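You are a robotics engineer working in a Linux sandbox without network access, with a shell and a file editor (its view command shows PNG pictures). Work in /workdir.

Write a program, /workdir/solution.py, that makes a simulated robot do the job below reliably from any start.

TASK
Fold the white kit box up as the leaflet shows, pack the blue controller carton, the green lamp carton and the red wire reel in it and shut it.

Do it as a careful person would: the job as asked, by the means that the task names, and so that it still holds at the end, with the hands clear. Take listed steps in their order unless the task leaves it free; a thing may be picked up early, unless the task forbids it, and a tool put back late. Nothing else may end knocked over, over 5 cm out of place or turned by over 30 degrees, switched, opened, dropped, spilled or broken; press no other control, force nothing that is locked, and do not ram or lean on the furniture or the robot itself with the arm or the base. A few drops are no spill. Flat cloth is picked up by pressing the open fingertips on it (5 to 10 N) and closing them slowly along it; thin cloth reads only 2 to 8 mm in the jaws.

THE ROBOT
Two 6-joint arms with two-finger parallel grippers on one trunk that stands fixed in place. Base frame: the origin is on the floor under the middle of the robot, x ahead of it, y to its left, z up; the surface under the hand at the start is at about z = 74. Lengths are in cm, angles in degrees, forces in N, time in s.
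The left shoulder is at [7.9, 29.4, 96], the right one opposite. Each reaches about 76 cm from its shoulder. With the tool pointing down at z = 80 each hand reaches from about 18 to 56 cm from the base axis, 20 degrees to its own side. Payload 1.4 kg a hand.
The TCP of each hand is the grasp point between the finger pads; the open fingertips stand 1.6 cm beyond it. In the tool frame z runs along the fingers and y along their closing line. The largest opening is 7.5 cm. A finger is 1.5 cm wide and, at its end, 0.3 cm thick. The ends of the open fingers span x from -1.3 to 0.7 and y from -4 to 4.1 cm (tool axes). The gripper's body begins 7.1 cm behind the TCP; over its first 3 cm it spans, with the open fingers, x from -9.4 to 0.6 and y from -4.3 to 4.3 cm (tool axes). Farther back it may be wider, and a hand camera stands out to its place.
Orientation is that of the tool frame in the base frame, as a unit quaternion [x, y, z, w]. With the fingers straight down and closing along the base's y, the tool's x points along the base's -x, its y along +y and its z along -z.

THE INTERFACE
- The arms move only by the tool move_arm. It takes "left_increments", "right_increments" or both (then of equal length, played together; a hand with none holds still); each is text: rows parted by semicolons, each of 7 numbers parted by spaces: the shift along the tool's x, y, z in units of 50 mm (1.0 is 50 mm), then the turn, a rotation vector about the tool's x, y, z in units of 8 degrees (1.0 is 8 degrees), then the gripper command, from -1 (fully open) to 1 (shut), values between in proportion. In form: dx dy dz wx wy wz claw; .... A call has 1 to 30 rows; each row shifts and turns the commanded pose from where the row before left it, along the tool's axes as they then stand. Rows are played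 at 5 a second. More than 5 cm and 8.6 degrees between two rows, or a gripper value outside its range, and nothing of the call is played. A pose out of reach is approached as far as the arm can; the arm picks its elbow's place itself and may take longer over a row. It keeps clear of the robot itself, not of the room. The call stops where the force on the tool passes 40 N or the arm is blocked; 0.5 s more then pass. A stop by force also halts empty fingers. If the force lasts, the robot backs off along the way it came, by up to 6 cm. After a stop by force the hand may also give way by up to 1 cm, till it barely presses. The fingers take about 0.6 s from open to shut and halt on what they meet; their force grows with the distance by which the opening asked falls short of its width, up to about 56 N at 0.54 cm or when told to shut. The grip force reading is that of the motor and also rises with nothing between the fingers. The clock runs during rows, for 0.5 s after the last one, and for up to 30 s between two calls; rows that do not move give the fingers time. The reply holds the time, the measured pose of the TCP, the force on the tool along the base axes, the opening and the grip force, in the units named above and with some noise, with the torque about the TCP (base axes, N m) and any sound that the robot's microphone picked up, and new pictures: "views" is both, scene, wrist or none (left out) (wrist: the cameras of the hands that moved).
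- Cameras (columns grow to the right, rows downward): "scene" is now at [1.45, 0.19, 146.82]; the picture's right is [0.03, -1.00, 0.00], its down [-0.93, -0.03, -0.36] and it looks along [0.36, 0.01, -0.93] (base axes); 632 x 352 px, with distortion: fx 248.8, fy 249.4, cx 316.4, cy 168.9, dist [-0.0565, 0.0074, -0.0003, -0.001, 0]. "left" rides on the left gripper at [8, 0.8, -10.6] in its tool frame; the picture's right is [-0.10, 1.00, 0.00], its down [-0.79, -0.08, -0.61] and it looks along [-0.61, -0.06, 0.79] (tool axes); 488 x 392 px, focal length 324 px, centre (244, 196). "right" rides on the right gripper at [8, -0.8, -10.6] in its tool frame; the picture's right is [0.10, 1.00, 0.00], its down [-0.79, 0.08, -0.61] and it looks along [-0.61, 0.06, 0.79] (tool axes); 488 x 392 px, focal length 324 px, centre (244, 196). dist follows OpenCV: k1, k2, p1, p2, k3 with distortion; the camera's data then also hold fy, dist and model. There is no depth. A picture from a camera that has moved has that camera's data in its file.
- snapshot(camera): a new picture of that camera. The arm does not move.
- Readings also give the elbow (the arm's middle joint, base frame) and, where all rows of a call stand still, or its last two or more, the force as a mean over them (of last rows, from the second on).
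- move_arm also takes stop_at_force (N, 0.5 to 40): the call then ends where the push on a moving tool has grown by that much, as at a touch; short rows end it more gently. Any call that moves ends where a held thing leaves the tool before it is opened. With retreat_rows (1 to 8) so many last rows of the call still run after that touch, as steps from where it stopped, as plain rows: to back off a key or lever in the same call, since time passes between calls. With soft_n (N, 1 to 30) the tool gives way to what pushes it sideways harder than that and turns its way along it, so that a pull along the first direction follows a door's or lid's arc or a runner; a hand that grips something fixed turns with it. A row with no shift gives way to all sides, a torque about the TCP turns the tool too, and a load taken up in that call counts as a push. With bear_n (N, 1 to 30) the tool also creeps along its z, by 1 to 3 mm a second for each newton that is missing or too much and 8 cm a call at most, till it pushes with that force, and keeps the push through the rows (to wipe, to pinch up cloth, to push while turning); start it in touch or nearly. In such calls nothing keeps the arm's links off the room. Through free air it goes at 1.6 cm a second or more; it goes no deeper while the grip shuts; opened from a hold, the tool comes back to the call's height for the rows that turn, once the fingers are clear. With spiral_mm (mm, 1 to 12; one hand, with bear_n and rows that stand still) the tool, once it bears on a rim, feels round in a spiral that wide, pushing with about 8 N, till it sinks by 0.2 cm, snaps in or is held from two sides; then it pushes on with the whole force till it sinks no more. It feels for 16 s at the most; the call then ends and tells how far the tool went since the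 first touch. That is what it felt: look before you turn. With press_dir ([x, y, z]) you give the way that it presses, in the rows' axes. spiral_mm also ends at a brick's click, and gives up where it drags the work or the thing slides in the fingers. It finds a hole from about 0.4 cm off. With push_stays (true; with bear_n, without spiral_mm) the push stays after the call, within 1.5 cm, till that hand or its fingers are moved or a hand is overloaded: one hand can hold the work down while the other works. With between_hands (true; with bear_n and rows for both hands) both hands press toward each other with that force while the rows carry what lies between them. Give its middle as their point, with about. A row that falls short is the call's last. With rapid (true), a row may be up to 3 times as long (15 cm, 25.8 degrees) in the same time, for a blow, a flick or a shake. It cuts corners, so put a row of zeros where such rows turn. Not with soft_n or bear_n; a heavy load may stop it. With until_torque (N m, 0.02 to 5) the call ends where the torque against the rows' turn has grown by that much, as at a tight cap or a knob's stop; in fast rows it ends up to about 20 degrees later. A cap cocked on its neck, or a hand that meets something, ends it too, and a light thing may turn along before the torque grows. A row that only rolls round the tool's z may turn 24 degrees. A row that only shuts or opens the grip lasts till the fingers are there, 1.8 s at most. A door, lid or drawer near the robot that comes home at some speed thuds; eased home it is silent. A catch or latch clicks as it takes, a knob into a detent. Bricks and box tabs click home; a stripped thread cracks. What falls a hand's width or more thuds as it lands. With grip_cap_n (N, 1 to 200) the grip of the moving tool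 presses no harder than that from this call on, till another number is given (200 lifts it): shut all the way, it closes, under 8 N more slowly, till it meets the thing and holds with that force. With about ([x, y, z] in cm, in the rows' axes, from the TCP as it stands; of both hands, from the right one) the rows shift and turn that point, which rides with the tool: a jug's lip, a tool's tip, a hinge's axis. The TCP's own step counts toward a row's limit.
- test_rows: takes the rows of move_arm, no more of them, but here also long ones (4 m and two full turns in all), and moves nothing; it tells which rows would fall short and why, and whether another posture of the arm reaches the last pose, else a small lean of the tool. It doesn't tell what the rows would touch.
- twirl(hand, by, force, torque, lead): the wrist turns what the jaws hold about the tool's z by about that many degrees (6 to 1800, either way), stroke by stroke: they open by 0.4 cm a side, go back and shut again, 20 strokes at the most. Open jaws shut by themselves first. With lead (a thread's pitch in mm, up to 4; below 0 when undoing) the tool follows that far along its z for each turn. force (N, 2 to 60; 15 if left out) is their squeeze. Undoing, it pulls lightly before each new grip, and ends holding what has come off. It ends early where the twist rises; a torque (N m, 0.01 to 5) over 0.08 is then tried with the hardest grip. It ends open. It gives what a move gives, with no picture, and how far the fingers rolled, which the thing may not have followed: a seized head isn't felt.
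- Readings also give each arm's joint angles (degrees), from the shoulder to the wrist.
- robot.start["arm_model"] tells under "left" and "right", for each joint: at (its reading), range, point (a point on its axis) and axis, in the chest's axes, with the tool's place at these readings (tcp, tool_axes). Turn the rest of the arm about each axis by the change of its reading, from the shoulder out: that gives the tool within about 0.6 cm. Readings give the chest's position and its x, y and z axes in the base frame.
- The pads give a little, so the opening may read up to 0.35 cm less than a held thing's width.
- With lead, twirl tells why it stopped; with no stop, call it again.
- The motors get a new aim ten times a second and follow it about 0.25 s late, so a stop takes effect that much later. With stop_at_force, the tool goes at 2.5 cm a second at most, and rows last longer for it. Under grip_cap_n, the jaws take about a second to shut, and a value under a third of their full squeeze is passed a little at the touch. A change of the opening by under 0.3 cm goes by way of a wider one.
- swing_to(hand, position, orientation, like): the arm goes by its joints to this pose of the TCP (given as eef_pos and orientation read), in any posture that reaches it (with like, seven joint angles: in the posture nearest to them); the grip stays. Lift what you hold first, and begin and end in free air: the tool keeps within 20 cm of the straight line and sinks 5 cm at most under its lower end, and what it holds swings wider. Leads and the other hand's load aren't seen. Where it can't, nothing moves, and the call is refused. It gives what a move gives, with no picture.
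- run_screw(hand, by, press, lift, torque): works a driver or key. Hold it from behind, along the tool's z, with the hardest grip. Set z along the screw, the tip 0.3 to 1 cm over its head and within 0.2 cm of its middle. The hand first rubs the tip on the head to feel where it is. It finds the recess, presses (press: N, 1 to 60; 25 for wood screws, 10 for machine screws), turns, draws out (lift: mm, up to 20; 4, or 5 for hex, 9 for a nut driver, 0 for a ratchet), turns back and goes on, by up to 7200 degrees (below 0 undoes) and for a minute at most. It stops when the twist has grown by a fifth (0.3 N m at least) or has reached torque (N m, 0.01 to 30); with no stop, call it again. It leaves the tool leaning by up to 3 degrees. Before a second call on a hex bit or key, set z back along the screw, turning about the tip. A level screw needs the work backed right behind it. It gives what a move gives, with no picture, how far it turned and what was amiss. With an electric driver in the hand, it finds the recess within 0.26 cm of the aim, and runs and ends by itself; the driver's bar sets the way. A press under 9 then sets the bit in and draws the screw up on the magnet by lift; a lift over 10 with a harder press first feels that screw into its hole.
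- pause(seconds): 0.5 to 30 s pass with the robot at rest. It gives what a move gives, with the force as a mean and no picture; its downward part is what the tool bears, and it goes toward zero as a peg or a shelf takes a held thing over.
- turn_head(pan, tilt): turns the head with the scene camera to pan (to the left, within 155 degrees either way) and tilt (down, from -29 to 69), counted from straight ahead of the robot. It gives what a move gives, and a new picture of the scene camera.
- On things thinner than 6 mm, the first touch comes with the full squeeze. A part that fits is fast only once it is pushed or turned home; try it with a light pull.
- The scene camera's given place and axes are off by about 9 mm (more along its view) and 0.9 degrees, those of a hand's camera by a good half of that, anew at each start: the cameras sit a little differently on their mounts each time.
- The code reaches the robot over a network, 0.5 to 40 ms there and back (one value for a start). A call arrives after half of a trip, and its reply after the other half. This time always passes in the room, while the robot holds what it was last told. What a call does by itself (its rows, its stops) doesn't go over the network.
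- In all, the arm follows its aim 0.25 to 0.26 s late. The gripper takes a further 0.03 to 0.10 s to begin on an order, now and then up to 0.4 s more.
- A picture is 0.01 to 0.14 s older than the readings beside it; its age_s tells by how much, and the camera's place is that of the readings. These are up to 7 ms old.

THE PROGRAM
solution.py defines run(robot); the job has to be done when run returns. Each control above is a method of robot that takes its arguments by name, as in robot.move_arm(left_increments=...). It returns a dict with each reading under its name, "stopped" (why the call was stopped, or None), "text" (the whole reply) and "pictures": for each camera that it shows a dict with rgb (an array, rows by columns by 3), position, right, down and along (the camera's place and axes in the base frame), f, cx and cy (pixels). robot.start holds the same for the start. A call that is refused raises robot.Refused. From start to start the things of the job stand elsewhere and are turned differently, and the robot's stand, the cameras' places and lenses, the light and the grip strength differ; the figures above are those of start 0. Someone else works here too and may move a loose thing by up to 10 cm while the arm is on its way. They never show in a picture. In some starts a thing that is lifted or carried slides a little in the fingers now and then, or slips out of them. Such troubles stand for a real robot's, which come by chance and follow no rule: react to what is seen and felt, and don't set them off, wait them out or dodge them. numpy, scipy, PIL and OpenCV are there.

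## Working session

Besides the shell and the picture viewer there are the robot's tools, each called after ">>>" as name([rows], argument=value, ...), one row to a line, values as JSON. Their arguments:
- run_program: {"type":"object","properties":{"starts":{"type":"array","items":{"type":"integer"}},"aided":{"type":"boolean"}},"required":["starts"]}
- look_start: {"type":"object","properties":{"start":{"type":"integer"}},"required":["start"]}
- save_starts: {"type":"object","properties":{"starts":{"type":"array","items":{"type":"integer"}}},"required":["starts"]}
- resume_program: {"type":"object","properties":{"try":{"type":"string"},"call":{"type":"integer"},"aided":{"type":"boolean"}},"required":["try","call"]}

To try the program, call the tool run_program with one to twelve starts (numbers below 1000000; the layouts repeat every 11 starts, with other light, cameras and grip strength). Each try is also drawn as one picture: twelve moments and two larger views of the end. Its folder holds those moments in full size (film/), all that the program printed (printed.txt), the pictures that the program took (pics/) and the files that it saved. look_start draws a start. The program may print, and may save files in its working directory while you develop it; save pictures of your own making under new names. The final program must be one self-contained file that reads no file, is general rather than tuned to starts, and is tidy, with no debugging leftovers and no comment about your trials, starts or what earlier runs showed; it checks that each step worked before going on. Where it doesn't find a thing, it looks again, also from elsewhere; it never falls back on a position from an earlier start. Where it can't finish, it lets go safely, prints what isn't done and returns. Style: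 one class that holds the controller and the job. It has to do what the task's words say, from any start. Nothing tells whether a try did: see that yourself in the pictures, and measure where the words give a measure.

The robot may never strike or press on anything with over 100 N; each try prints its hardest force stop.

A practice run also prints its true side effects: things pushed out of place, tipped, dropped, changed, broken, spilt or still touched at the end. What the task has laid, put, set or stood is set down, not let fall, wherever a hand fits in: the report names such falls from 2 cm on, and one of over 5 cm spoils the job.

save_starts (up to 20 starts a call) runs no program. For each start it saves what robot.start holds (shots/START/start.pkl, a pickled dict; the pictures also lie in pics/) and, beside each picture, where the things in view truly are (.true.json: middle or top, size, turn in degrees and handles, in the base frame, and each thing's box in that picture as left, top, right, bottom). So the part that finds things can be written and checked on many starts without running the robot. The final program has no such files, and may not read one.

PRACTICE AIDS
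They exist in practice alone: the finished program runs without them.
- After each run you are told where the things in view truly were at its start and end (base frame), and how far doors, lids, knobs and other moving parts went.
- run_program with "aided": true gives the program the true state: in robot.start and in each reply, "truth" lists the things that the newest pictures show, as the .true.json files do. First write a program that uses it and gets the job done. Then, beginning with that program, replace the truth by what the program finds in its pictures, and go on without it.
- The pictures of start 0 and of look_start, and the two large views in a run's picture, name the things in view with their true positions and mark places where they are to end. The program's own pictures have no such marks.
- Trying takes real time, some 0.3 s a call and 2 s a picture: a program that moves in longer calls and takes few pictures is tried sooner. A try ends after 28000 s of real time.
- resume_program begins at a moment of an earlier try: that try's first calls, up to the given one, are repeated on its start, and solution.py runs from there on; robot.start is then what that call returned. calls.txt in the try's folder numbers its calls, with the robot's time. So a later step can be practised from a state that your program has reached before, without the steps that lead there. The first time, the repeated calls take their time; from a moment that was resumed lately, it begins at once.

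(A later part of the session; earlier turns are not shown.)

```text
truly, at the start (base frame, cm): white kit box middle [49.0, -3.1, 74.1], turned -178.0 degrees; blue controller carton middle [34.0, 22.0, 74.9], turned 58.0 degrees; white kit box inside top [49.0, -3.2, 74.3], turned -178.0 degrees; green lamp carton middle [30.5, -11.0, 74.9], turned 61.0 degrees; red wire reel middle [38.3, -33.2, 74.9], turned 127.0 degrees; white kit box right front ear middle [37.6, 5.9, 74.1], turned to -0.0 degrees (shut 90.0, open 0.0); white kit box right side middle [37.8, -3.4, 74.1], turned to -0.0 degrees (shut 90.0, open 0.0); white kit box right back ear middle [38.1, -12.6, 74.1], turned to 0.0 degrees (shut 90.0, open 0.0); white kit box wall top middle [48.7, 9.0, 74.1], turned to -0.0 degrees (shut 90.0, open 0.0); white kit box front wall middle [48.8, 6.1, 74.1], turned to -0.0 degrees (shut 90.0, open 0.0); white kit box right lid wing middle [39.4, -21.6, 74.1], turned to 0.0 degrees (shut 90.0, open 0.0); white kit box inner wall middle [48.6, 11.9, 74.1], turned to -0.0 degrees (shut 90.0, open 0.0); white kit box back wall middle [49.3, -12.3, 74.1], turned to -0.0 degrees (shut 90.0, open 0.0); white kit box lid middle [49.5, -21.0, 74.1], turned to -0.0 degrees (shut 90.0, open 0.0); white kit box lid flap middle [49.7, -29.2, 74.1], turned to 0.0 degrees (shut 90.0, open 0.0); white kit box left front ear middle [60.0, 6.5, 74.1], turned to -0.0 degrees (shut 90.0, open 0.0)
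truly, at the end (base frame, cm): white kit box middle [36.5, 2.1, 74.1], turned -179.0 degrees; blue controller carton middle [40.3, 1.7, 75.2], turned -88.0 degrees; white kit box inside top [36.5, 1.9, 74.3], turned -179.0 degrees; green lamp carton middle [33.0, 4.3, 75.2], turned 1.0 degrees; red wire reel middle [33.1, -0.8, 75.2], turned -118.0 degrees; white kit box wall top middle [36.3, 8.5, 79.3], turned to 85.3 degrees (shut 90.0, open 0.0); white kit box front wall middle [36.3, 8.8, 76.7], turned to 89.5 degrees (shut 90.0, open 0.0); white kit box inner wall middle [36.3, 8.1, 76.8], turned to 93.9 degrees (shut 90.0, open 0.0); white kit box lid flap middle [36.4, 7.6, 76.7], turned to 85.2 degrees (shut 90.0, open 0.0); white kit box back wall middle [36.6, -4.7, 76.7], turned to 87.7 degrees (shut 90.0, open 0.0); white kit box right back ear middle [30.8, -4.4, 76.7], turned to 89.5 degrees (shut 90.0, open 0.0); white kit box lid middle [36.5, 1.4, 79.0], turned to 94.5 degrees (shut 90.0, open 0.0); white kit box left back ear middle [42.4, -4.1, 76.7], turned to 89.5 degrees (shut 90.0, open 0.0); white kit box right side middle [27.8, 1.9, 76.7], turned to 89.7 degrees (shut 90.0, open 0.0); white kit box right lid wing middle [28.4, 1.4, 77.1], turned to 93.7 degrees (shut 90.0, open 0.0); white kit box left side middle [45.1, 2.3, 76.7], turned to 89.7 degrees (shut 90.0, open 0.0)
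truly, parts that move: white kit box right front ear turns from 90 (shut) to 0 (open) degrees: -0 at the start, -43.9 to 159.1 on the way, 89.6 at the end; white kit box right side turns from 90 (shut) to 0 (open) degrees: -0 at the start, -0 to 150.9 on the way, 89.7 at the end; white kit box right back ear turns from 90 (shut) to 0 (open) degrees: 0 at the start, -43.9 to 159.4 on the way, 89.5 at the end; white kit box wall top turns from 90 (shut) to 0 (open) degrees: -0 at the start, -0.6 to 87.8 on the way, 85.3 at the end; white kit box front wall turns from 90 (shut) to 0 (open) degrees: -0 at the start, -2.2 to 91.3 on the way, 89.5 at the end; white kit box right lid wing turns from 90 (shut) to 0 (open) degrees: 0 at the start, 0 to 164.8 on the way, 93.7 at the end; white kit box inner wall turns from 90 (shut) to 0 (open) degrees: -0 at the start, -0 to 108.9 on the way, 93.9 at the end; white kit box back wall turns from 90 (shut) to 0 (open) degrees: -0 at the start, -3 to 90.5 on the way, 87.7 at the end
The kit box is folded, packed and shut.

start 140: the program ran to its end; ended at 1475 s after 943 calls; force stops 0; side effects: none; picture: runs/097_start140/film.png
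truly, at the start (base frame, cm): white kit box middle [45.1, 12.5, 74.1], turned -46.0 degrees; blue controller carton middle [22.5, 1.0, 74.9], turned -106.0 degrees; white kit box inside top [45.2, 12.7, 74.3], turned -46.0 degrees; green lamp carton middle [50.6, -18.0, 74.9], turned 44.0 degrees; red wire reel middle [32.2, -11.5, 74.9], turned -117.0 degrees; white kit box left front ear middle [30.7, 14.2, 74.1], turned to -0.0 degrees (shut 90.0, open 0.0); white kit box inner wall middle [34.3, 2.2, 74.1], turned to -0.0 degrees (shut 90.0, open 0.0); white kit box wall top middle [36.3, 4.2, 74.1], turned to -0.0 degrees (shut 90.0, open 0.0); white kit box left side middle [37.3, 20.6, 74.1], turned to -0.0 degrees (shut 90.0, open 0.0); white kit box right front ear middle [46.1, -2.0, 74.1], turned to -0.0 degrees (shut 90.0, open 0.0); white kit box front wall middle [38.4, 6.2, 74.1], turned to -0.0 degrees (shut 90.0, open 0.0); white kit box left back ear middle [44.0, 27.0, 74.1], turned to 0.0 degrees (shut 90.0, open 0.0); white kit box back wall middle [51.7, 18.9, 74.1], turned to -0.0 degrees (shut 90.0, open 0.0); white kit box right side middle [52.8, 4.4, 74.1], turned to -0.0 degrees (shut 90.0, open 0.0); white kit box left lid wing middle [51.3, 32.4, 74.1], turned to 0.0 degrees (shut 90.0, open 0.0); white kit box lid middle [58.0, 24.9, 74.1], turned to -0.0 degrees (shut 90.0, open 0.0)
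truly, at the end (base frame, cm): white kit box middle [36.3, 2.5, 74.1], turned -179.0 degrees; blue controller carton middle [40.0, 2.2, 75.2], turned -90.0 degrees; white kit box inside top [36.3, 2.4, 74.3], turned -179.0 degrees; green lamp carton middle [33.3, 4.8, 75.2], turned 1.0 degrees; red wire reel middle [32.8, -0.1, 75.2], turned -49.0 degrees; white kit box wall top middle [36.2, 8.9, 79.3], turned to 83.1 degrees (shut 90.0, open 0.0); white kit box front wall middle [36.2, 9.2, 76.7], turned to 89.5 degrees (shut 90.0, open 0.0); white kit box inner wall middle [36.2, 8.5, 76.8], turned to 96.1 degrees (shut 90.0, open 0.0); white kit box lid flap middle [36.2, 8.1, 76.6], turned to 85.0 degrees (shut 90.0, open 0.0); white kit box right back ear middle [30.6, -3.9, 76.7], turned to 89.5 degrees (shut 90.0, open 0.0); white kit box back wall middle [36.4, -4.2, 76.7], turned to 87.7 degrees (shut 90.0, open 0.0); white kit box lid middle [36.3, 1.8, 79.0], turned to 94.8 degrees (shut 90.0, open 0.0); white kit box right side middle [27.6, 2.4, 76.7], turned to 89.7 degrees (shut 90.0, open 0.0); white kit box right lid wing middle [28.1, 1.9, 77.1], turned to 92.2 degrees (shut 90.0, open 0.0); white kit box left back ear middle [42.2, -3.7, 76.7], turned to 89.5 degrees (shut 90.0, open 0.0); white kit box left side middle [44.9, 2.7, 76.7], turned to 89.7 degrees (shut 90.0, open 0.0)
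truly, parts that move: white kit box left front ear turns from 90 (shut) to 0 (open) degrees: -0 at the start, -43.8 to 153.5 on the way, 89.6 at the end; white kit box inner wall turns from 90 (shut) to 0 (open) degrees: -0 at the start, -0 to 107.3 on the way, 96.1 at the end; white kit box wall top turns from 90 (shut) to 0 (open) degrees: -0 at the start, -0.3 to 85.5 on the way, 83.1 at the end; white kit box left side turns from 90 (shut) to 0 (open) degrees: -0 at the start, -0 to 150.8 on the way, 89.7 at the end; white kit box right front ear turns from 90 (shut) to 0 (open) degrees: -0 at the start, -41.5 to 159.2 on the way, 89.6 at the end; white kit box front wall turns from 90 (shut) to 0 (open) degrees: -0 at the start, -2.2 to 91 on the way, 89.5 at the end; white kit box left back ear turns from 90 (shut) to 0 (open) degrees: 0 at the start, -43.8 to 149 on the way, 89.5 at the end; white kit box back wall turns from 90 (shut) to 0 (open) degrees: -0 at the start, -3.4 to 90.6 on the way, 87.7 at the end
The kit box is folded, packed and shut.

start 141: the program ran to its end; ended at 1475 s after 930 calls; force stops 0; side effects: none; picture: runs/097_start141/film.png
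truly, at the start (base frame, cm): white kit box middle [52.8, -9.4, 74.1], turned -26.0 degrees; blue controller carton middle [35.3, 11.2, 74.9], turned 138.0 degrees; white kit box inside top [52.9, -9.2, 74.3], turned -26.0 degrees; green lamp carton middle [34.2, 0.1, 74.9], turned 168.0 degrees; red wire reel middle [30.2, -31.0, 74.9], turned 76.0 degrees; white kit box left front ear middle [38.6, -12.7, 74.1], turned to -0.0 degrees (shut 90.0, open 0.0); white kit box inner wall middle [46.1, -22.8, 74.1], turned to -0.0 degrees (shut 90.0, open 0.0); white kit box left side middle [42.7, -4.4, 74.1], turned to -0.0 degrees (shut 90.0, open 0.0); white kit box wall top middle [47.4, -20.2, 74.1], turned to -0.0 degrees (shut 90.0, open 0.0); white kit box left back ear middle [46.8, 3.8, 74.1], turned to 0.0 degrees (shut 90.0, open 0.0); white kit box front wall middle [48.7, -17.6, 74.1], turned to -0.0 degrees (shut 90.0, open 0.0); white kit box left lid wing middle [51.8, 11.5, 74.1], turned to 0.0 degrees (shut 90.0, open 0.0); white kit box right front ear middle [58.7, -22.6, 74.1], turned to -0.0 degrees (shut 90.0, open 0.0); white kit box back wall middle [56.9, -1.1, 74.1], turned to -0.0 degrees (shut 90.0, open 0.0); white kit box lid middle [60.8, 6.7, 74.1], turned to -0.0 degrees (shut 90.0, open 0.0); white kit box right side middle [62.8, -14.3, 74.1], turned to -0.0 degrees (shut 90.0, open 0.0)
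truly, at the end (base frame, cm): white kit box middle [37.0, 2.7, 74.1], turned -178.0 degrees; blue controller carton middle [40.7, 2.2, 75.2], turned 92.0 degrees; white kit box inside top [37.0, 2.5, 74.3], turned -178.0 degrees; green lamp carton middle [34.2, 5.1, 75.2], turned -178.0 degrees; red wire reel middle [33.7, -0.2, 75.2], turned -166.0 degrees; white kit box wall top middle [36.8, 9.1, 79.3], turned to 84.1 degrees (shut 90.0, open 0.0); white kit box front wall middle [36.8, 9.4, 76.7], turned to 89.5 degrees (shut 90.0, open 0.0); white kit box inner wall middle [36.8, 8.7, 76.8], turned to 95.0 degrees (shut 90.0, open 0.0); white kit box lid flap middle [36.8, 8.2, 76.5], turned to 84.4 degrees (shut 90.0, open 0.0); white kit box right back ear middle [31.4, -3.8, 76.7], turned to 89.7 degrees (shut 90.0, open 0.0); white kit box back wall middle [37.2, -4.1, 76.7], turned to 87.7 degrees (shut 90.0, open 0.0); white kit box lid middle [37.0, 2.0, 78.9], turned to 95.3 degrees (shut 90.0, open 0.0); white kit box right side middle [28.3, 2.5, 76.7], turned to 89.8 degrees (shut 90.0, open 0.0); white kit box right lid wing middle [28.9, 2.0, 77.0], turned to 92.6 degrees (shut 90.0, open 0.0); white kit box left back ear middle [42.9, -3.5, 76.7], turned to 89.5 degrees (shut 90.0, open 0.0); white kit box left side middle [45.6, 2.9, 76.7], turned to 90.6 degrees (shut 90.0, open 0.0)
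truly, parts that move: white kit box left front ear turns from 90 (shut) to 0 (open) degrees: -0 at the start, -69.9 to 155.9 on the way, 89.6 at the end; white kit box inner wall turns from 90 (shut) to 0 (open) degrees: -0 at the start, -0 to 103.6 on the way, 95 at the end; white kit box left side turns from 90 (shut) to 0 (open) degrees: -0 at the start, -0 to 158.4 on the way, 90.6 at the end; white kit box wall top turns from 90 (shut) to 0 (open) degrees: -0 at the start, -1.1 to 97.5 on the way, 84.1 at the end; white kit box left back ear turns from 90 (shut) to 0 (open) degrees: 0 at the start, -69.8 to 156.1 on the way, 89.5 at the end; white kit box front wall turns from 90 (shut) to 0 (open) degrees: -0 at the start, -0.7 to 90.6 on the way, 89.5 at the end; white kit box left lid wing turns from 90 (shut) to 0 (open) degrees: 0 at the start, 0 to 163.6 on the way, 92.8 at the end; white kit box right front ear turns from 90 (shut) to 0 (open) degrees: -0 at the start, -28.1 to 159.8 on the way, 89.6 at the end
The kit box is folded, packed and shut.

start 142: the program ran to its end; ended at 1442 s after 938 calls; force stops 1, the hardest at 40 N; side effects: none; picture: runs/097_start142/film.png
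truly, at the start (base frame, cm): white kit box middle [41.7, -10.6, 74.1], turned -49.0 degrees; blue controller carton middle [23.9, 26.0, 74.9], turned -136.0 degrees; white kit box inside top [41.8, -10.5, 74.3], turned -49.0 degrees; green lamp carton middle [31.7, -44.0, 74.9], turned -171.0 degrees; red wire reel middle [43.5, -38.0, 74.9], turned -107.0 degrees; white kit box left side middle [34.4, -2.1, 74.1], turned to -0.0 degrees (shut 90.0, open 0.0); white kit box left front ear middle [27.4, -8.1, 74.1], turned to -0.0 degrees (shut 90.0, open 0.0); white kit box left back ear middle [41.4, 3.9, 74.1], turned to 0.0 degrees (shut 90.0, open 0.0); white kit box left lid wing middle [48.9, 8.9, 74.1], turned to 0.0 degrees (shut 90.0, open 0.0); white kit box front wall middle [34.7, -16.6, 74.1], turned to -0.0 degrees (shut 90.0, open 0.0); white kit box inner wall middle [30.3, -20.3, 74.1], turned to -0.0 degrees (shut 90.0, open 0.0); white kit box back wall middle [48.7, -4.6, 74.1], turned to -0.0 degrees (shut 90.0, open 0.0); white kit box wall top middle [32.5, -18.5, 74.1], turned to -0.0 degrees (shut 90.0, open 0.0); white kit box right front ear middle [41.9, -25.1, 74.1], turned to -0.0 degrees (shut 90.0, open 0.0); white kit box lid middle [55.3, 1.0, 74.1], turned to -0.0 degrees (shut 90.0, open 0.0); white kit box right side middle [49.0, -19.1, 74.1], turned to -0.0 degrees (shut 90.0, open 0.0)
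truly, at the end (base frame, cm): white kit box middle [36.2, 1.7, 74.1], turned -179.0 degrees; blue controller carton middle [40.2, 1.0, 75.2], turned 91.0 degrees; white kit box inside top [36.2, 1.5, 74.3], turned -179.0 degrees; green lamp carton middle [33.1, 4.0, 75.2], turned -178.0 degrees; red wire reel middle [32.9, -1.1, 75.2], turned -5.0 degrees; white kit box wall top middle [36.2, 8.0, 79.3], turned to 84.2 degrees (shut 90.0, open 0.0); white kit box front wall middle [36.2, 8.4, 76.7], turned to 89.5 degrees (shut 90.0, open 0.0); white kit box inner wall middle [36.2, 7.6, 76.8], turned to 94.9 degrees (shut 90.0, open 0.0); white kit box lid flap middle [36.2, 7.2, 76.6], turned to 85.0 degrees (shut 90.0, open 0.0); white kit box back wall middle [36.3, -5.1, 76.7], turned to 87.7 degrees (shut 90.0, open 0.0); white kit box right back ear middle [30.5, -4.7, 76.7], turned to 89.5 degrees (shut 90.0, open 0.0); white kit box left back ear middle [42.1, -4.6, 76.7], turned to 89.5 degrees (shut 90.0, open 0.0); white kit box lid middle [36.2, 1.0, 79.0], turned to 94.8 degrees (shut 90.0, open 0.0); white kit box right side middle [27.6, 1.6, 76.7], turned to 89.7 degrees (shut 90.0, open 0.0); white kit box right lid wing middle [28.1, 1.1, 77.1], turned to 91.2 degrees (shut 90.0, open 0.0); white kit box left side middle [44.9, 1.8, 76.7], turned to 89.9 degrees (shut 90.0, open 0.0)
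truly, parts that move: white kit box left side turns from 90 (shut) to 0 (open) degrees: -0 at the start, -0 to 150.6 on the way, 89.9 at the end; white kit box left front ear turns from 90 (shut) to 0 (open) degrees: -0 at the start, -42.8 to 153.6 on the way, 89.6 at the end; white kit box left back ear turns from 90 (shut) to 0 (open) degrees: 0 at the start, -42.8 to 155.6 on the way, 89.5 at the end; white kit box left lid wing turns from 90 (shut) to 0 (open) degrees: 0 at the start, 0 to 165.6 on the way, 93.9 at the end; white kit box front wall turns from 90 (shut) to 0 (open) degrees: -0 at the start, -2.3 to 91.1 on the way, 89.5 at the end; white kit box inner wall turns from 90 (shut) to 0 (open) degrees: -0 at the start, -0 to 110.8 on the way, 94.9 at the end; white kit box back wall turns from 90 (shut) to 0 (open) degrees: -0 at the start, -2.1 to 90.5 on the way, 87.7 at the end; white kit box wall top turns from 90 (shut) to 0 (open) degrees: -0 at the start, -0.1 to 89.4 on the way, 84.2 at the end
The kit box is folded, packed and shut.
```

```bash
cd /workdir; cmp solution.py dev/box_097.py && echo same; head -3 runs/097_start136/calls.txt; for d in runs/097_*; do echo $d $(cat $d/printed.txt | tr '\n' ' ' | cut -c1-100) $(grep -c swing_to $d/calls.txt); done; grep -n -i -E "open\(|pickle|import os|truth|debug|TODO|start [0-9]" solution.py
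```

```text
same
1 3.4 s move_arm
2 4.1 s swing_to
3 4.8 s swing_to
runs/097_start124 The kit box is folded, packed and shut. 7
runs/097_start132 The kit box is folded, packed and shut. 4
runs/097_start133 The kit box is folded, packed and shut. 6
runs/097_start134 The kit box is folded, packed and shut. 6
runs/097_start135 The kit box is folded, packed and shut. 2
runs/097_start136 The kit box is folded, packed and shut. 7
runs/097_start137 The kit box is folded, packed and shut. 8
runs/097_start138 The kit box is folded, packed and shut. 5
runs/097_start139 The kit box is folded, packed and shut. 7
runs/097_start140 The kit box is folded, packed and shut. 4
runs/097_start141 The kit box is folded, packed and shut. 4
runs/097_start142 The kit box is folded, packed and shut. 6
```

View /workdir/runs/097_start138/film.png

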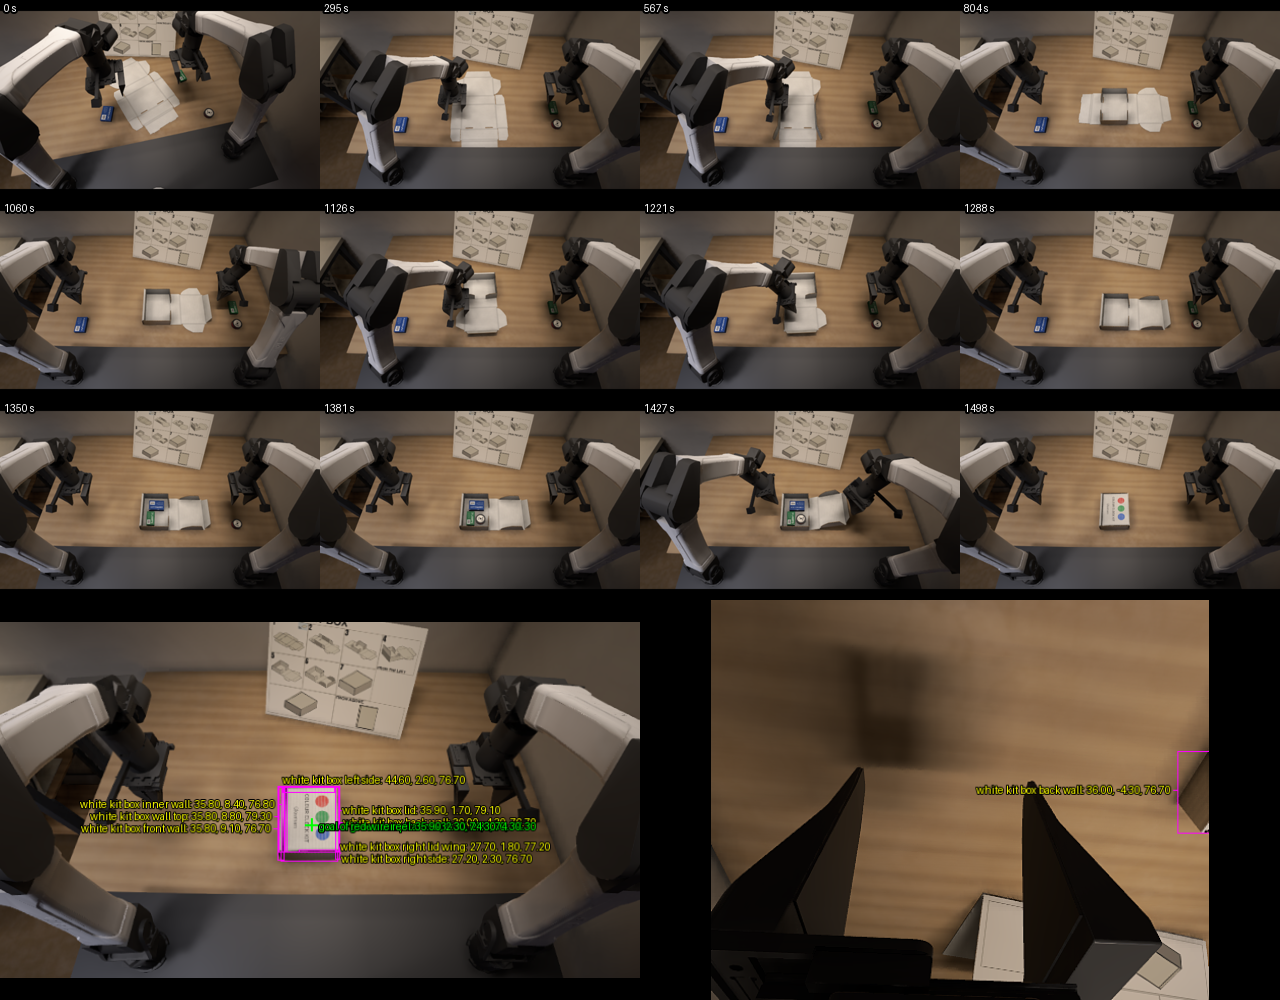

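>>> run_program(starts=[143,144,145,146,147,148,149,150,151,152,153,154], aided=false)

```text
start 143: the program ran to its end; ended at 1577 s after 1000 calls; force stops 1, the hardest at 40 N; side effects: none; picture: runs/098_start143/film.png
truly, at the start (base frame, cm): white kit box middle [41.4, 5.3, 74.1], turned -72.0 degrees; blue controller carton middle [48.2, 29.4, 74.9], turned 101.0 degrees; white kit box inside top [41.6, 5.4, 74.3], turned -72.0 degrees; green lamp carton middle [53.8, -11.6, 74.9], turned 55.0 degrees; red wire reel middle [38.1, -16.1, 74.9], turned -119.0 degrees; white kit box right front ear middle [36.0, -8.1, 74.1], turned to -0.0 degrees (shut 90.0, open 0.0); white kit box inner wall middle [27.1, 0.8, 74.1], turned to -0.0 degrees (shut 90.0, open 0.0); white kit box wall top middle [29.9, 1.7, 74.1], turned to -0.0 degrees (shut 90.0, open 0.0); white kit box front wall middle [32.6, 2.5, 74.1], turned to -0.0 degrees (shut 90.0, open 0.0); white kit box right side middle [44.8, -5.4, 74.1], turned to -0.0 degrees (shut 90.0, open 0.0); white kit box left front ear middle [29.2, 13.2, 74.1], turned to -0.0 degrees (shut 90.0, open 0.0); white kit box left side middle [38.0, 16.0, 74.1], turned to -0.0 degrees (shut 90.0, open 0.0); white kit box right back ear middle [53.5, -2.6, 74.1], turned to 0.0 degrees (shut 90.0, open 0.0); white kit box left back ear middle [46.8, 18.8, 74.1], turned to 0.0 degrees (shut 90.0, open 0.0); white kit box back wall middle [50.2, 8.1, 74.1], turned to -0.0 degrees (shut 90.0, open 0.0); white kit box left lid wing middle [55.7, 20.4, 74.1], turned to 0.0 degrees (shut 90.0, open 0.0)
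truly, at the end (base frame, cm): white kit box middle [36.4, 1.8, 74.1], turned -178.0 degrees; blue controller carton middle [40.2, 1.3, 75.2], turned 93.0 degrees; white kit box inside top [36.4, 1.6, 74.3], turned -178.0 degrees; green lamp carton middle [33.4, 4.1, 75.2], turned 2.0 degrees; red wire reel middle [32.9, -1.0, 75.2], turned -36.0 degrees; white kit box wall top middle [36.2, 8.1, 79.3], turned to 90.0 degrees (shut 90.0, open 0.0); white kit box front wall middle [36.2, 8.5, 76.7], turned to 89.4 degrees (shut 90.0, open 0.0); white kit box inner wall middle [36.2, 7.8, 76.7], turned to 89.2 degrees (shut 90.0, open 0.0); white kit box lid flap middle [36.2, 7.3, 76.5], turned to 84.3 degrees (shut 90.0, open 0.0); white kit box back wall middle [36.6, -5.0, 76.7], turned to 87.7 degrees (shut 90.0, open 0.0); white kit box right back ear middle [30.8, -4.7, 76.7], turned to 89.5 degrees (shut 90.0, open 0.0); white kit box left back ear middle [42.4, -4.4, 76.7], turned to 89.5 degrees (shut 90.0, open 0.0); white kit box lid middle [36.4, 1.1, 78.9], turned to 95.3 degrees (shut 90.0, open 0.0); white kit box right side middle [27.8, 1.5, 76.7], turned to 90.7 degrees (shut 90.0, open 0.0); white kit box left side middle [45.0, 2.1, 76.7], turned to 90.2 degrees (shut 90.0, open 0.0); white kit box left lid wing middle [44.5, 1.5, 77.0], turned to 91.8 degrees (shut 90.0, open 0.0)
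truly, parts that move: white kit box right front ear turns from 90 (shut) to 0 (open) degrees: -0 at the start, -56.7 to 158.4 on the way, 89.6 at the end; white kit box inner wall turns from 90 (shut) to 0 (open) degrees: -0 at the start, -0.1 to 107.9 on the way, 89.2 at the end; white kit box wall top turns from 90 (shut) to 0 (open) degrees: -0 at the start, -0.2 to 97.6 on the way, 90 at the end; white kit box front wall turns from 90 (shut) to 0 (open) degrees: -0 at the start, -0.3 to 90.6 on the way, 89.4 at the end; white kit box right side turns from 90 (shut) to 0 (open) degrees: -0 at the start, -0 to 154.4 on the way, 90.7 at the end; white kit box left front ear turns from 90 (shut) to 0 (open) degrees: -0 at the start, -60.6 to 155.3 on the way, 89.6 at the end; white kit box left side turns from 90 (shut) to 0 (open) degrees: -0 at the start, -0 to 155.6 on the way, 90.2 at the end; white kit box right back ear turns from 90 (shut) to 0 (open) degrees: 0 at the start, -56.7 to 159.5 on the way, 89.5 at the end
The kit box is folded, packed and shut.

start 144: the program ran to its end; ended at 1492 s after 949 calls; force stops 0; side effects: none; picture: runs/098_start144/film.png
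truly, at the start (base frame, cm): white kit box middle [33.1, 9.7, 74.1], turned -116.0 degrees; blue controller carton middle [40.9, 30.3, 74.9], turned -129.0 degrees; white kit box inside top [33.2, 9.6, 74.3], turned -116.0 degrees; green lamp carton middle [27.9, -28.6, 74.9], turned 153.0 degrees; red wire reel middle [37.9, -25.2, 74.9], turned -120.0 degrees; white kit box left side middle [38.0, 19.8, 74.1], turned to -0.0 degrees (shut 90.0, open 0.0); white kit box left front ear middle [29.7, 23.8, 74.1], turned to -0.0 degrees (shut 90.0, open 0.0); white kit box left back ear middle [46.2, 15.8, 74.1], turned to 0.0 degrees (shut 90.0, open 0.0); white kit box front wall middle [24.8, 13.8, 74.1], turned to -0.0 degrees (shut 90.0, open 0.0); white kit box wall top middle [22.2, 15.0, 74.1], turned to -0.0 degrees (shut 90.0, open 0.0); white kit box back wall middle [41.4, 5.7, 74.1], turned to -0.0 degrees (shut 90.0, open 0.0); white kit box inner wall middle [19.6, 16.3, 74.1], turned to -0.0 degrees (shut 90.0, open 0.0); white kit box left lid wing middle [53.9, 10.8, 74.1], turned to 0.0 degrees (shut 90.0, open 0.0); white kit box right side middle [28.2, -0.4, 74.1], turned to -0.0 degrees (shut 90.0, open 0.0); white kit box right front ear middle [19.8, 3.7, 74.1], turned to -0.0 degrees (shut 90.0, open 0.0); white kit box right back ear middle [36.4, -4.4, 74.1], turned to 0.0 degrees (shut 90.0, open 0.0)
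truly, at the end (base frame, cm): white kit box middle [36.6, 1.9, 74.1], turned -178.0 degrees; blue controller carton middle [40.2, 1.7, 75.2], turned 93.0 degrees; white kit box inside top [36.6, 1.7, 74.3], turned -178.0 degrees; green lamp carton middle [33.6, 4.3, 75.2], turned -177.0 degrees; red wire reel middle [33.4, -0.8, 75.2], turned -25.0 degrees; white kit box wall top middle [36.3, 8.2, 79.3], turned to 85.1 degrees (shut 90.0, open 0.0); white kit box front wall middle [36.3, 8.6, 76.7], turned to 89.5 degrees (shut 90.0, open 0.0); white kit box inner wall middle [36.3, 7.9, 76.8], turned to 94.1 degrees (shut 90.0, open 0.0); white kit box lid flap middle [36.3, 7.4, 76.5], turned to 84.5 degrees (shut 90.0, open 0.0); white kit box right back ear middle [31.0, -4.7, 76.7], turned to 89.7 degrees (shut 90.0, open 0.0); white kit box back wall middle [36.9, -4.9, 76.7], turned to 87.7 degrees (shut 90.0, open 0.0); white kit box left back ear middle [42.6, -4.2, 76.7], turned to 89.5 degrees (shut 90.0, open 0.0); white kit box lid middle [36.6, 1.2, 78.9], turned to 95.2 degrees (shut 90.0, open 0.0); white kit box right side middle [27.9, 1.5, 76.7], turned to 89.8 degrees (shut 90.0, open 0.0); white kit box right lid wing middle [28.5, 1.0, 77.0], turned to 92.6 degrees (shut 90.0, open 0.0); white kit box left side middle [45.2, 2.3, 76.7], turned to 89.8 degrees (shut 90.0, open 0.0)
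truly, parts that move: white kit box left side turns from 90 (shut) to 0 (open) degrees: -0 at the start, -0 to 151.2 on the way, 89.8 at the end; white kit box left front ear turns from 90 (shut) to 0 (open) degrees: -0 at the start, -45.2 to 153.6 on the way, 89.6 at the end; white kit box left back ear turns from 90 (shut) to 0 (open) degrees: 0 at the start, -45.2 to 153.6 on the way, 89.5 at the end; white kit box front wall turns from 90 (shut) to 0 (open) degrees: -0 at the start, -1.9 to 90.9 on the way, 89.5 at the end; white kit box wall top turns from 90 (shut) to 0 (open) degrees: -0 at the start, -0.6 to 93.3 on the way, 85.1 at the end; white kit box back wall turns from 90 (shut) to 0 (open) degrees: -0 at the start, -1.2 to 90.5 on the way, 87.7 at the end; white kit box inner wall turns from 90 (shut) to 0 (open) degrees: -0 at the start, -0 to 108.3 on the way, 94.1 at the end; white kit box left lid wing turns from 90 (shut) to 0 (open) degrees: 0 at the start, 0 to 163.2 on the way, 92.9 at the end
The kit box is folded, packed and shut.

start 145: the program ran to its end; ended at 1472 s after 922 calls; force stops 0; side effects: none; picture: runs/098_start145/film.png
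truly, at the start (base frame, cm): white kit box middle [37.2, 7.1, 74.1], turned -94.0 degrees; blue controller carton middle [22.4, 28.5, 74.9], turned -149.0 degrees; white kit box inside top [37.4, 7.1, 74.3], turned -94.0 degrees; green lamp carton middle [21.4, -28.6, 74.9], turned -104.0 degrees; red wire reel middle [54.5, -27.0, 74.9], turned -81.0 degrees; white kit box right side middle [36.5, -4.1, 74.1], turned to -0.0 degrees (shut 90.0, open 0.0); white kit box wall top middle [25.1, 7.8, 74.1], turned to -0.0 degrees (shut 90.0, open 0.0); white kit box front wall middle [28.0, 7.7, 74.1], turned to -0.0 degrees (shut 90.0, open 0.0); white kit box inner wall middle [22.3, 8.0, 74.1], turned to -0.0 degrees (shut 90.0, open 0.0); white kit box right front ear middle [27.3, -3.5, 74.1], turned to -0.0 degrees (shut 90.0, open 0.0); white kit box right back ear middle [45.7, -4.7, 74.1], turned to 0.0 degrees (shut 90.0, open 0.0); white kit box left front ear middle [28.7, 18.8, 74.1], turned to -0.0 degrees (shut 90.0, open 0.0); white kit box left side middle [37.9, 18.3, 74.1], turned to -0.0 degrees (shut 90.0, open 0.0); white kit box right lid wing middle [54.8, -4.1, 74.1], turned to 0.0 degrees (shut 90.0, open 0.0); white kit box back wall middle [46.4, 6.5, 74.1], turned to -0.0 degrees (shut 90.0, open 0.0); white kit box left back ear middle [47.1, 17.7, 74.1], turned to 0.0 degrees (shut 90.0, open 0.0)
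truly, at the end (base frame, cm): white kit box middle [35.8, 2.3, 74.1], turned -179.0 degrees; blue controller carton middle [39.6, 1.7, 75.2], turned 91.0 degrees; white kit box inside top [35.8, 2.2, 74.3], turned -179.0 degrees; green lamp carton middle [32.6, 4.6, 75.2], turned -180.0 degrees; red wire reel middle [32.4, -0.7, 75.2], turned -68.0 degrees; white kit box wall top middle [35.7, 8.7, 79.3], turned to 83.0 degrees (shut 90.0, open 0.0); white kit box front wall middle [35.7, 9.0, 76.7], turned to 89.5 degrees (shut 90.0, open 0.0); white kit box inner wall middle [35.7, 8.3, 76.8], turned to 96.1 degrees (shut 90.0, open 0.0); white kit box lid flap middle [35.7, 7.9, 76.6], turned to 85.1 degrees (shut 90.0, open 0.0); white kit box back wall middle [35.9, -4.4, 76.7], turned to 87.7 degrees (shut 90.0, open 0.0); white kit box right back ear middle [30.0, -4.1, 76.7], turned to 89.5 degrees (shut 90.0, open 0.0); white kit box lid middle [35.8, 1.6, 79.0], turned to 94.6 degrees (shut 90.0, open 0.0); white kit box left back ear middle [41.7, -3.9, 76.7], turned to 89.5 degrees (shut 90.0, open 0.0); white kit box right side middle [27.1, 2.2, 76.7], turned to 89.8 degrees (shut 90.0, open 0.0); white kit box right lid wing middle [27.6, 1.7, 77.1], turned to 92.4 degrees (shut 90.0, open 0.0); white kit box left side middle [44.4, 2.5, 76.7], turned to 89.8 degrees (shut 90.0, open 0.0)
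truly, parts that move: white kit box right side turns from 90 (shut) to 0 (open) degrees: -0 at the start, -0 to 149.9 on the way, 89.8 at the end; white kit box wall top turns from 90 (shut) to 0 (open) degrees: -0 at the start, -0.7 to 87.5 on the way, 83 at the end; white kit box front wall turns from 90 (shut) to 0 (open) degrees: -0 at the start, -1.7 to 90.8 on the way, 89.5 at the end; white kit box inner wall turns from 90 (shut) to 0 (open) degrees: -0 at the start, -0 to 109 on the way, 96.1 at the end; white kit box right front ear turns from 90 (shut) to 0 (open) degrees: -0 at the start, -40 to 159.8 on the way, 89.6 at the end; white kit box right back ear turns from 90 (shut) to 0 (open) degrees: 0 at the start, -40 to 159.1 on the way, 89.5 at the end; white kit box left front ear turns from 90 (shut) to 0 (open) degrees: -0 at the start, -53.4 to 155.1 on the way, 89.6 at the end; white kit box left side turns from 90 (shut) to 0 (open) degrees: -0 at the start, -0 to 153.5 on the way, 89.8 at the end
The kit box is folded, packed and shut.

start 146: the program ran to its end; ended at 1508 s after 973 calls; force stops 0; side effects: none; picture: runs/098_start146/film.png
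truly, at the start (base frame, cm): white kit box middle [40.3, 4.3, 74.1], turned -65.0 degrees; blue controller carton middle [36.7, 26.3, 74.9], turned -105.0 degrees; white kit box inside top [40.5, 4.4, 74.3], turned -65.0 degrees; green lamp carton middle [39.8, -20.7, 74.9], turned -94.0 degrees; red wire reel middle [55.1, -15.4, 74.9], turned -40.0 degrees; white kit box right front ear middle [36.6, -9.7, 74.1], turned to -0.0 degrees (shut 90.0, open 0.0); white kit box right side middle [45.0, -5.9, 74.1], turned to -0.0 degrees (shut 90.0, open 0.0); white kit box left front ear middle [27.2, 10.6, 74.1], turned to -0.0 degrees (shut 90.0, open 0.0); white kit box wall top middle [29.3, -0.8, 74.1], turned to -0.0 degrees (shut 90.0, open 0.0); white kit box inner wall middle [26.8, -1.9, 74.1], turned to -0.0 degrees (shut 90.0, open 0.0); white kit box front wall middle [32.0, 0.5, 74.1], turned to -0.0 degrees (shut 90.0, open 0.0); white kit box left side middle [35.6, 14.5, 74.1], turned to -0.0 degrees (shut 90.0, open 0.0); white kit box right back ear middle [53.4, -2.0, 74.1], turned to 0.0 degrees (shut 90.0, open 0.0); white kit box left back ear middle [44.0, 18.3, 74.1], turned to 0.0 degrees (shut 90.0, open 0.0); white kit box back wall middle [48.7, 8.2, 74.1], turned to -0.0 degrees (shut 90.0, open 0.0); white kit box right lid wing middle [61.1, 2.8, 74.1], turned to 0.0 degrees (shut 90.0, open 0.0)
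truly, at the end (base frame, cm): white kit box middle [36.1, 1.9, 74.1], turned 179.0 degrees; blue controller carton middle [40.0, 1.6, 75.2], turned 90.0 degrees; white kit box inside top [36.1, 1.8, 74.3], turned 179.0 degrees; green lamp carton middle [32.8, 4.1, 75.2], turned 179.0 degrees; red wire reel middle [32.4, -1.1, 75.2], turned 144.0 degrees; white kit box wall top middle [36.2, 8.3, 79.3], turned to 83.4 degrees (shut 90.0, open 0.0); white kit box front wall middle [36.2, 8.6, 76.7], turned to 89.5 degrees (shut 90.0, open 0.0); white kit box inner wall middle [36.2, 7.9, 76.8], turned to 95.8 degrees (shut 90.0, open 0.0); white kit box lid flap middle [36.2, 7.4, 76.5], turned to 84.4 degrees (shut 90.0, open 0.0); white kit box back wall middle [36.0, -4.8, 76.7], turned to 87.7 degrees (shut 90.0, open 0.0); white kit box right back ear middle [30.2, -4.4, 76.7], turned to 89.7 degrees (shut 90.0, open 0.0); white kit box left back ear middle [41.8, -4.5, 76.7], turned to 89.5 degrees (shut 90.0, open 0.0); white kit box lid middle [36.1, 1.2, 78.9], turned to 95.3 degrees (shut 90.0, open 0.0); white kit box right side middle [27.5, 2.0, 76.7], turned to 89.8 degrees (shut 90.0, open 0.0); white kit box left side middle [44.8, 1.8, 76.7], turned to 90.0 degrees (shut 90.0, open 0.0); white kit box left lid wing middle [44.2, 1.3, 77.0], turned to 92.0 degrees (shut 90.0, open 0.0)
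truly, parts that move: white kit box right front ear turns from 90 (shut) to 0 (open) degrees: -0 at the start, -36 to 158.9 on the way, 89.6 at the end; white kit box right side turns from 90 (shut) to 0 (open) degrees: -0 at the start, -0 to 148.8 on the way, 89.8 at the end; white kit box left front ear turns from 90 (shut) to 0 (open) degrees: -0 at the start, -53.3 to 153.3 on the way, 89.6 at the end; white kit box wall top turns from 90 (shut) to 0 (open) degrees: -0 at the start, -0 to 93.4 on the way, 83.4 at the end; white kit box inner wall turns from 90 (shut) to 0 (open) degrees: -0 at the start, -0 to 106.1 on the way, 95.8 at the end; white kit box front wall turns from 90 (shut) to 0 (open) degrees: -0 at the start, -1.4 to 90.7 on the way, 89.5 at the end; white kit box left side turns from 90 (shut) to 0 (open) degrees: -0 at the start, -0 to 153.4 on the way, 90 at the end; white kit box right back ear turns from 90 (shut) to 0 (open) degrees: 0 at the start, -35.9 to 158.3 on the way, 89.7 at the end
The kit box is folded, packed and shut.

start 147: the program ran to its end; ended at 1472 s after 954 calls; force stops 2, the hardest at 40 N; side effects: none; picture: runs/098_start147/film.png
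truly, at the start (base frame, cm): white kit box middle [42.5, 12.9, 74.1], turned -117.0 degrees; blue controller carton middle [47.0, 43.5, 74.9], turned 15.0 degrees; white kit box inside top [42.7, 12.9, 74.3], turned -117.0 degrees; green lamp carton middle [42.5, -18.1, 74.9], turned -95.0 degrees; red wire reel middle [56.6, -14.8, 74.9], turned 71.0 degrees; white kit box wall top middle [31.7, 18.4, 74.1], turned to -0.0 degrees (shut 90.0, open 0.0); white kit box inner wall middle [29.2, 19.7, 74.1], turned to -0.0 degrees (shut 90.0, open 0.0); white kit box front wall middle [34.3, 17.1, 74.1], turned to -0.0 degrees (shut 90.0, open 0.0); white kit box right front ear middle [29.2, 7.1, 74.1], turned to -0.0 degrees (shut 90.0, open 0.0); white kit box left front ear middle [39.4, 27.1, 74.1], turned to -0.0 degrees (shut 90.0, open 0.0); white kit box right side middle [37.5, 2.9, 74.1], turned to -0.0 degrees (shut 90.0, open 0.0); white kit box left side middle [47.6, 22.9, 74.1], turned to -0.0 degrees (shut 90.0, open 0.0); white kit box right back ear middle [45.7, -1.2, 74.1], turned to 0.0 degrees (shut 90.0, open 0.0); white kit box back wall middle [50.8, 8.8, 74.1], turned to -0.0 degrees (shut 90.0, open 0.0); white kit box left back ear middle [55.8, 18.8, 74.1], turned to 0.0 degrees (shut 90.0, open 0.0); white kit box right lid wing middle [54.2, -4.3, 74.1], turned to 0.0 degrees (shut 90.0, open 0.0)
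truly, at the end (base frame, cm): white kit box middle [35.6, 2.0, 74.1], turned -179.0 degrees; blue controller carton middle [39.5, 1.7, 75.2], turned -88.0 degrees; white kit box inside top [35.6, 1.8, 74.3], turned -179.0 degrees; green lamp carton middle [32.6, 4.2, 75.2], turned -180.0 degrees; red wire reel middle [32.3, -0.7, 75.2], turned -100.0 degrees; white kit box wall top middle [35.5, 8.4, 79.3], turned to 89.1 degrees (shut 90.0, open 0.0); white kit box front wall middle [35.5, 8.7, 76.7], turned to 89.4 degrees (shut 90.0, open 0.0); white kit box inner wall middle [35.5, 8.0, 76.7], turned to 90.1 degrees (shut 90.0, open 0.0); white kit box lid flap middle [35.5, 7.5, 76.9], turned to 86.1 degrees (shut 90.0, open 0.0); white kit box back wall middle [35.7, -4.8, 76.7], turned to 87.6 degrees (shut 90.0, open 0.0); white kit box right back ear middle [29.9, -4.4, 76.7], turned to 89.4 degrees (shut 90.0, open 0.0); white kit box left back ear middle [41.5, -4.2, 76.7], turned to 89.5 degrees (shut 90.0, open 0.0); white kit box lid middle [35.6, 1.3, 79.1], turned to 93.7 degrees (shut 90.0, open 0.0); white kit box right side middle [27.0, 1.9, 76.7], turned to 89.6 degrees (shut 90.0, open 0.0); white kit box right lid wing middle [27.5, 1.4, 77.2], turned to 91.0 degrees (shut 90.0, open 0.0); white kit box left lid wing middle [43.7, 1.7, 77.2], turned to 94.3 degrees (shut 90.0, open 0.0)
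truly, parts that move: white kit box wall top turns from 90 (shut) to 0 (open) degrees: -0 at the start, -0.4 to 97.4 on the way, 89.1 at the end; white kit box inner wall turns from 90 (shut) to 0 (open) degrees: -0 at the start, -0 to 109.4 on the way, 90.1 at the end; white kit box front wall turns from 90 (shut) to 0 (open) degrees: -0 at the start, -0.6 to 90.6 on the way, 89.4 at the end; white kit box right front ear turns from 90 (shut) to 0 (open) degrees: -0 at the start, -45.7 to 158.9 on the way, 89.6 at the end; white kit box left front ear turns from 90 (shut) to 0 (open) degrees: -0 at the start, -53.5 to 155.8 on the way, 89.6 at the end; white kit box right side turns from 90 (shut) to 0 (open) degrees: -0 at the start, -0 to 151.3 on the way, 89.6 at the end; white kit box left side turns from 90 (shut) to 0 (open) degrees: -0 at the start, -0 to 153.5 on the way, 90.1 at the end; white kit box right back ear turns from 90 (shut) to 0 (open) degrees: 0 at the start, -45.6 to 158.9 on the way, 89.4 at the end
The kit box is folded, packed and shut.

start 148: the program ran to its end; ended at 1413 s after 889 calls; force stops 0; side effects: none; picture: runs/098_start148/film.png
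truly, at the start (base frame, cm): white kit box middle [43.0, 6.1, 74.1], turned -113.0 degrees; blue controller carton middle [37.4, 38.9, 74.9], turned 71.0 degrees; white kit box inside top [43.1, 6.0, 74.3], turned -113.0 degrees; green lamp carton middle [31.7, -10.3, 74.9], turned 168.0 degrees; red wire reel middle [46.1, -22.7, 74.9], turned -59.0 degrees; white kit box right side middle [38.6, -4.3, 74.1], turned to -0.0 degrees (shut 90.0, open 0.0); white kit box right front ear middle [30.1, -0.7, 74.1], turned to -0.0 degrees (shut 90.0, open 0.0); white kit box right back ear middle [47.1, -7.8, 74.1], turned to 0.0 degrees (shut 90.0, open 0.0); white kit box inner wall middle [29.2, 11.9, 74.1], turned to -0.0 degrees (shut 90.0, open 0.0); white kit box wall top middle [31.8, 10.8, 74.1], turned to -0.0 degrees (shut 90.0, open 0.0); white kit box front wall middle [34.5, 9.6, 74.1], turned to -0.0 degrees (shut 90.0, open 0.0); white kit box left front ear middle [38.8, 20.0, 74.1], turned to -0.0 degrees (shut 90.0, open 0.0); white kit box right lid wing middle [55.9, -10.3, 74.1], turned to 0.0 degrees (shut 90.0, open 0.0); white kit box back wall middle [51.5, 2.5, 74.1], turned to -0.0 degrees (shut 90.0, open 0.0); white kit box left side middle [47.3, 16.4, 74.1], turned to -0.0 degrees (shut 90.0, open 0.0); white kit box lid middle [59.5, -0.8, 74.1], turned to -0.0 degrees (shut 90.0, open 0.0)
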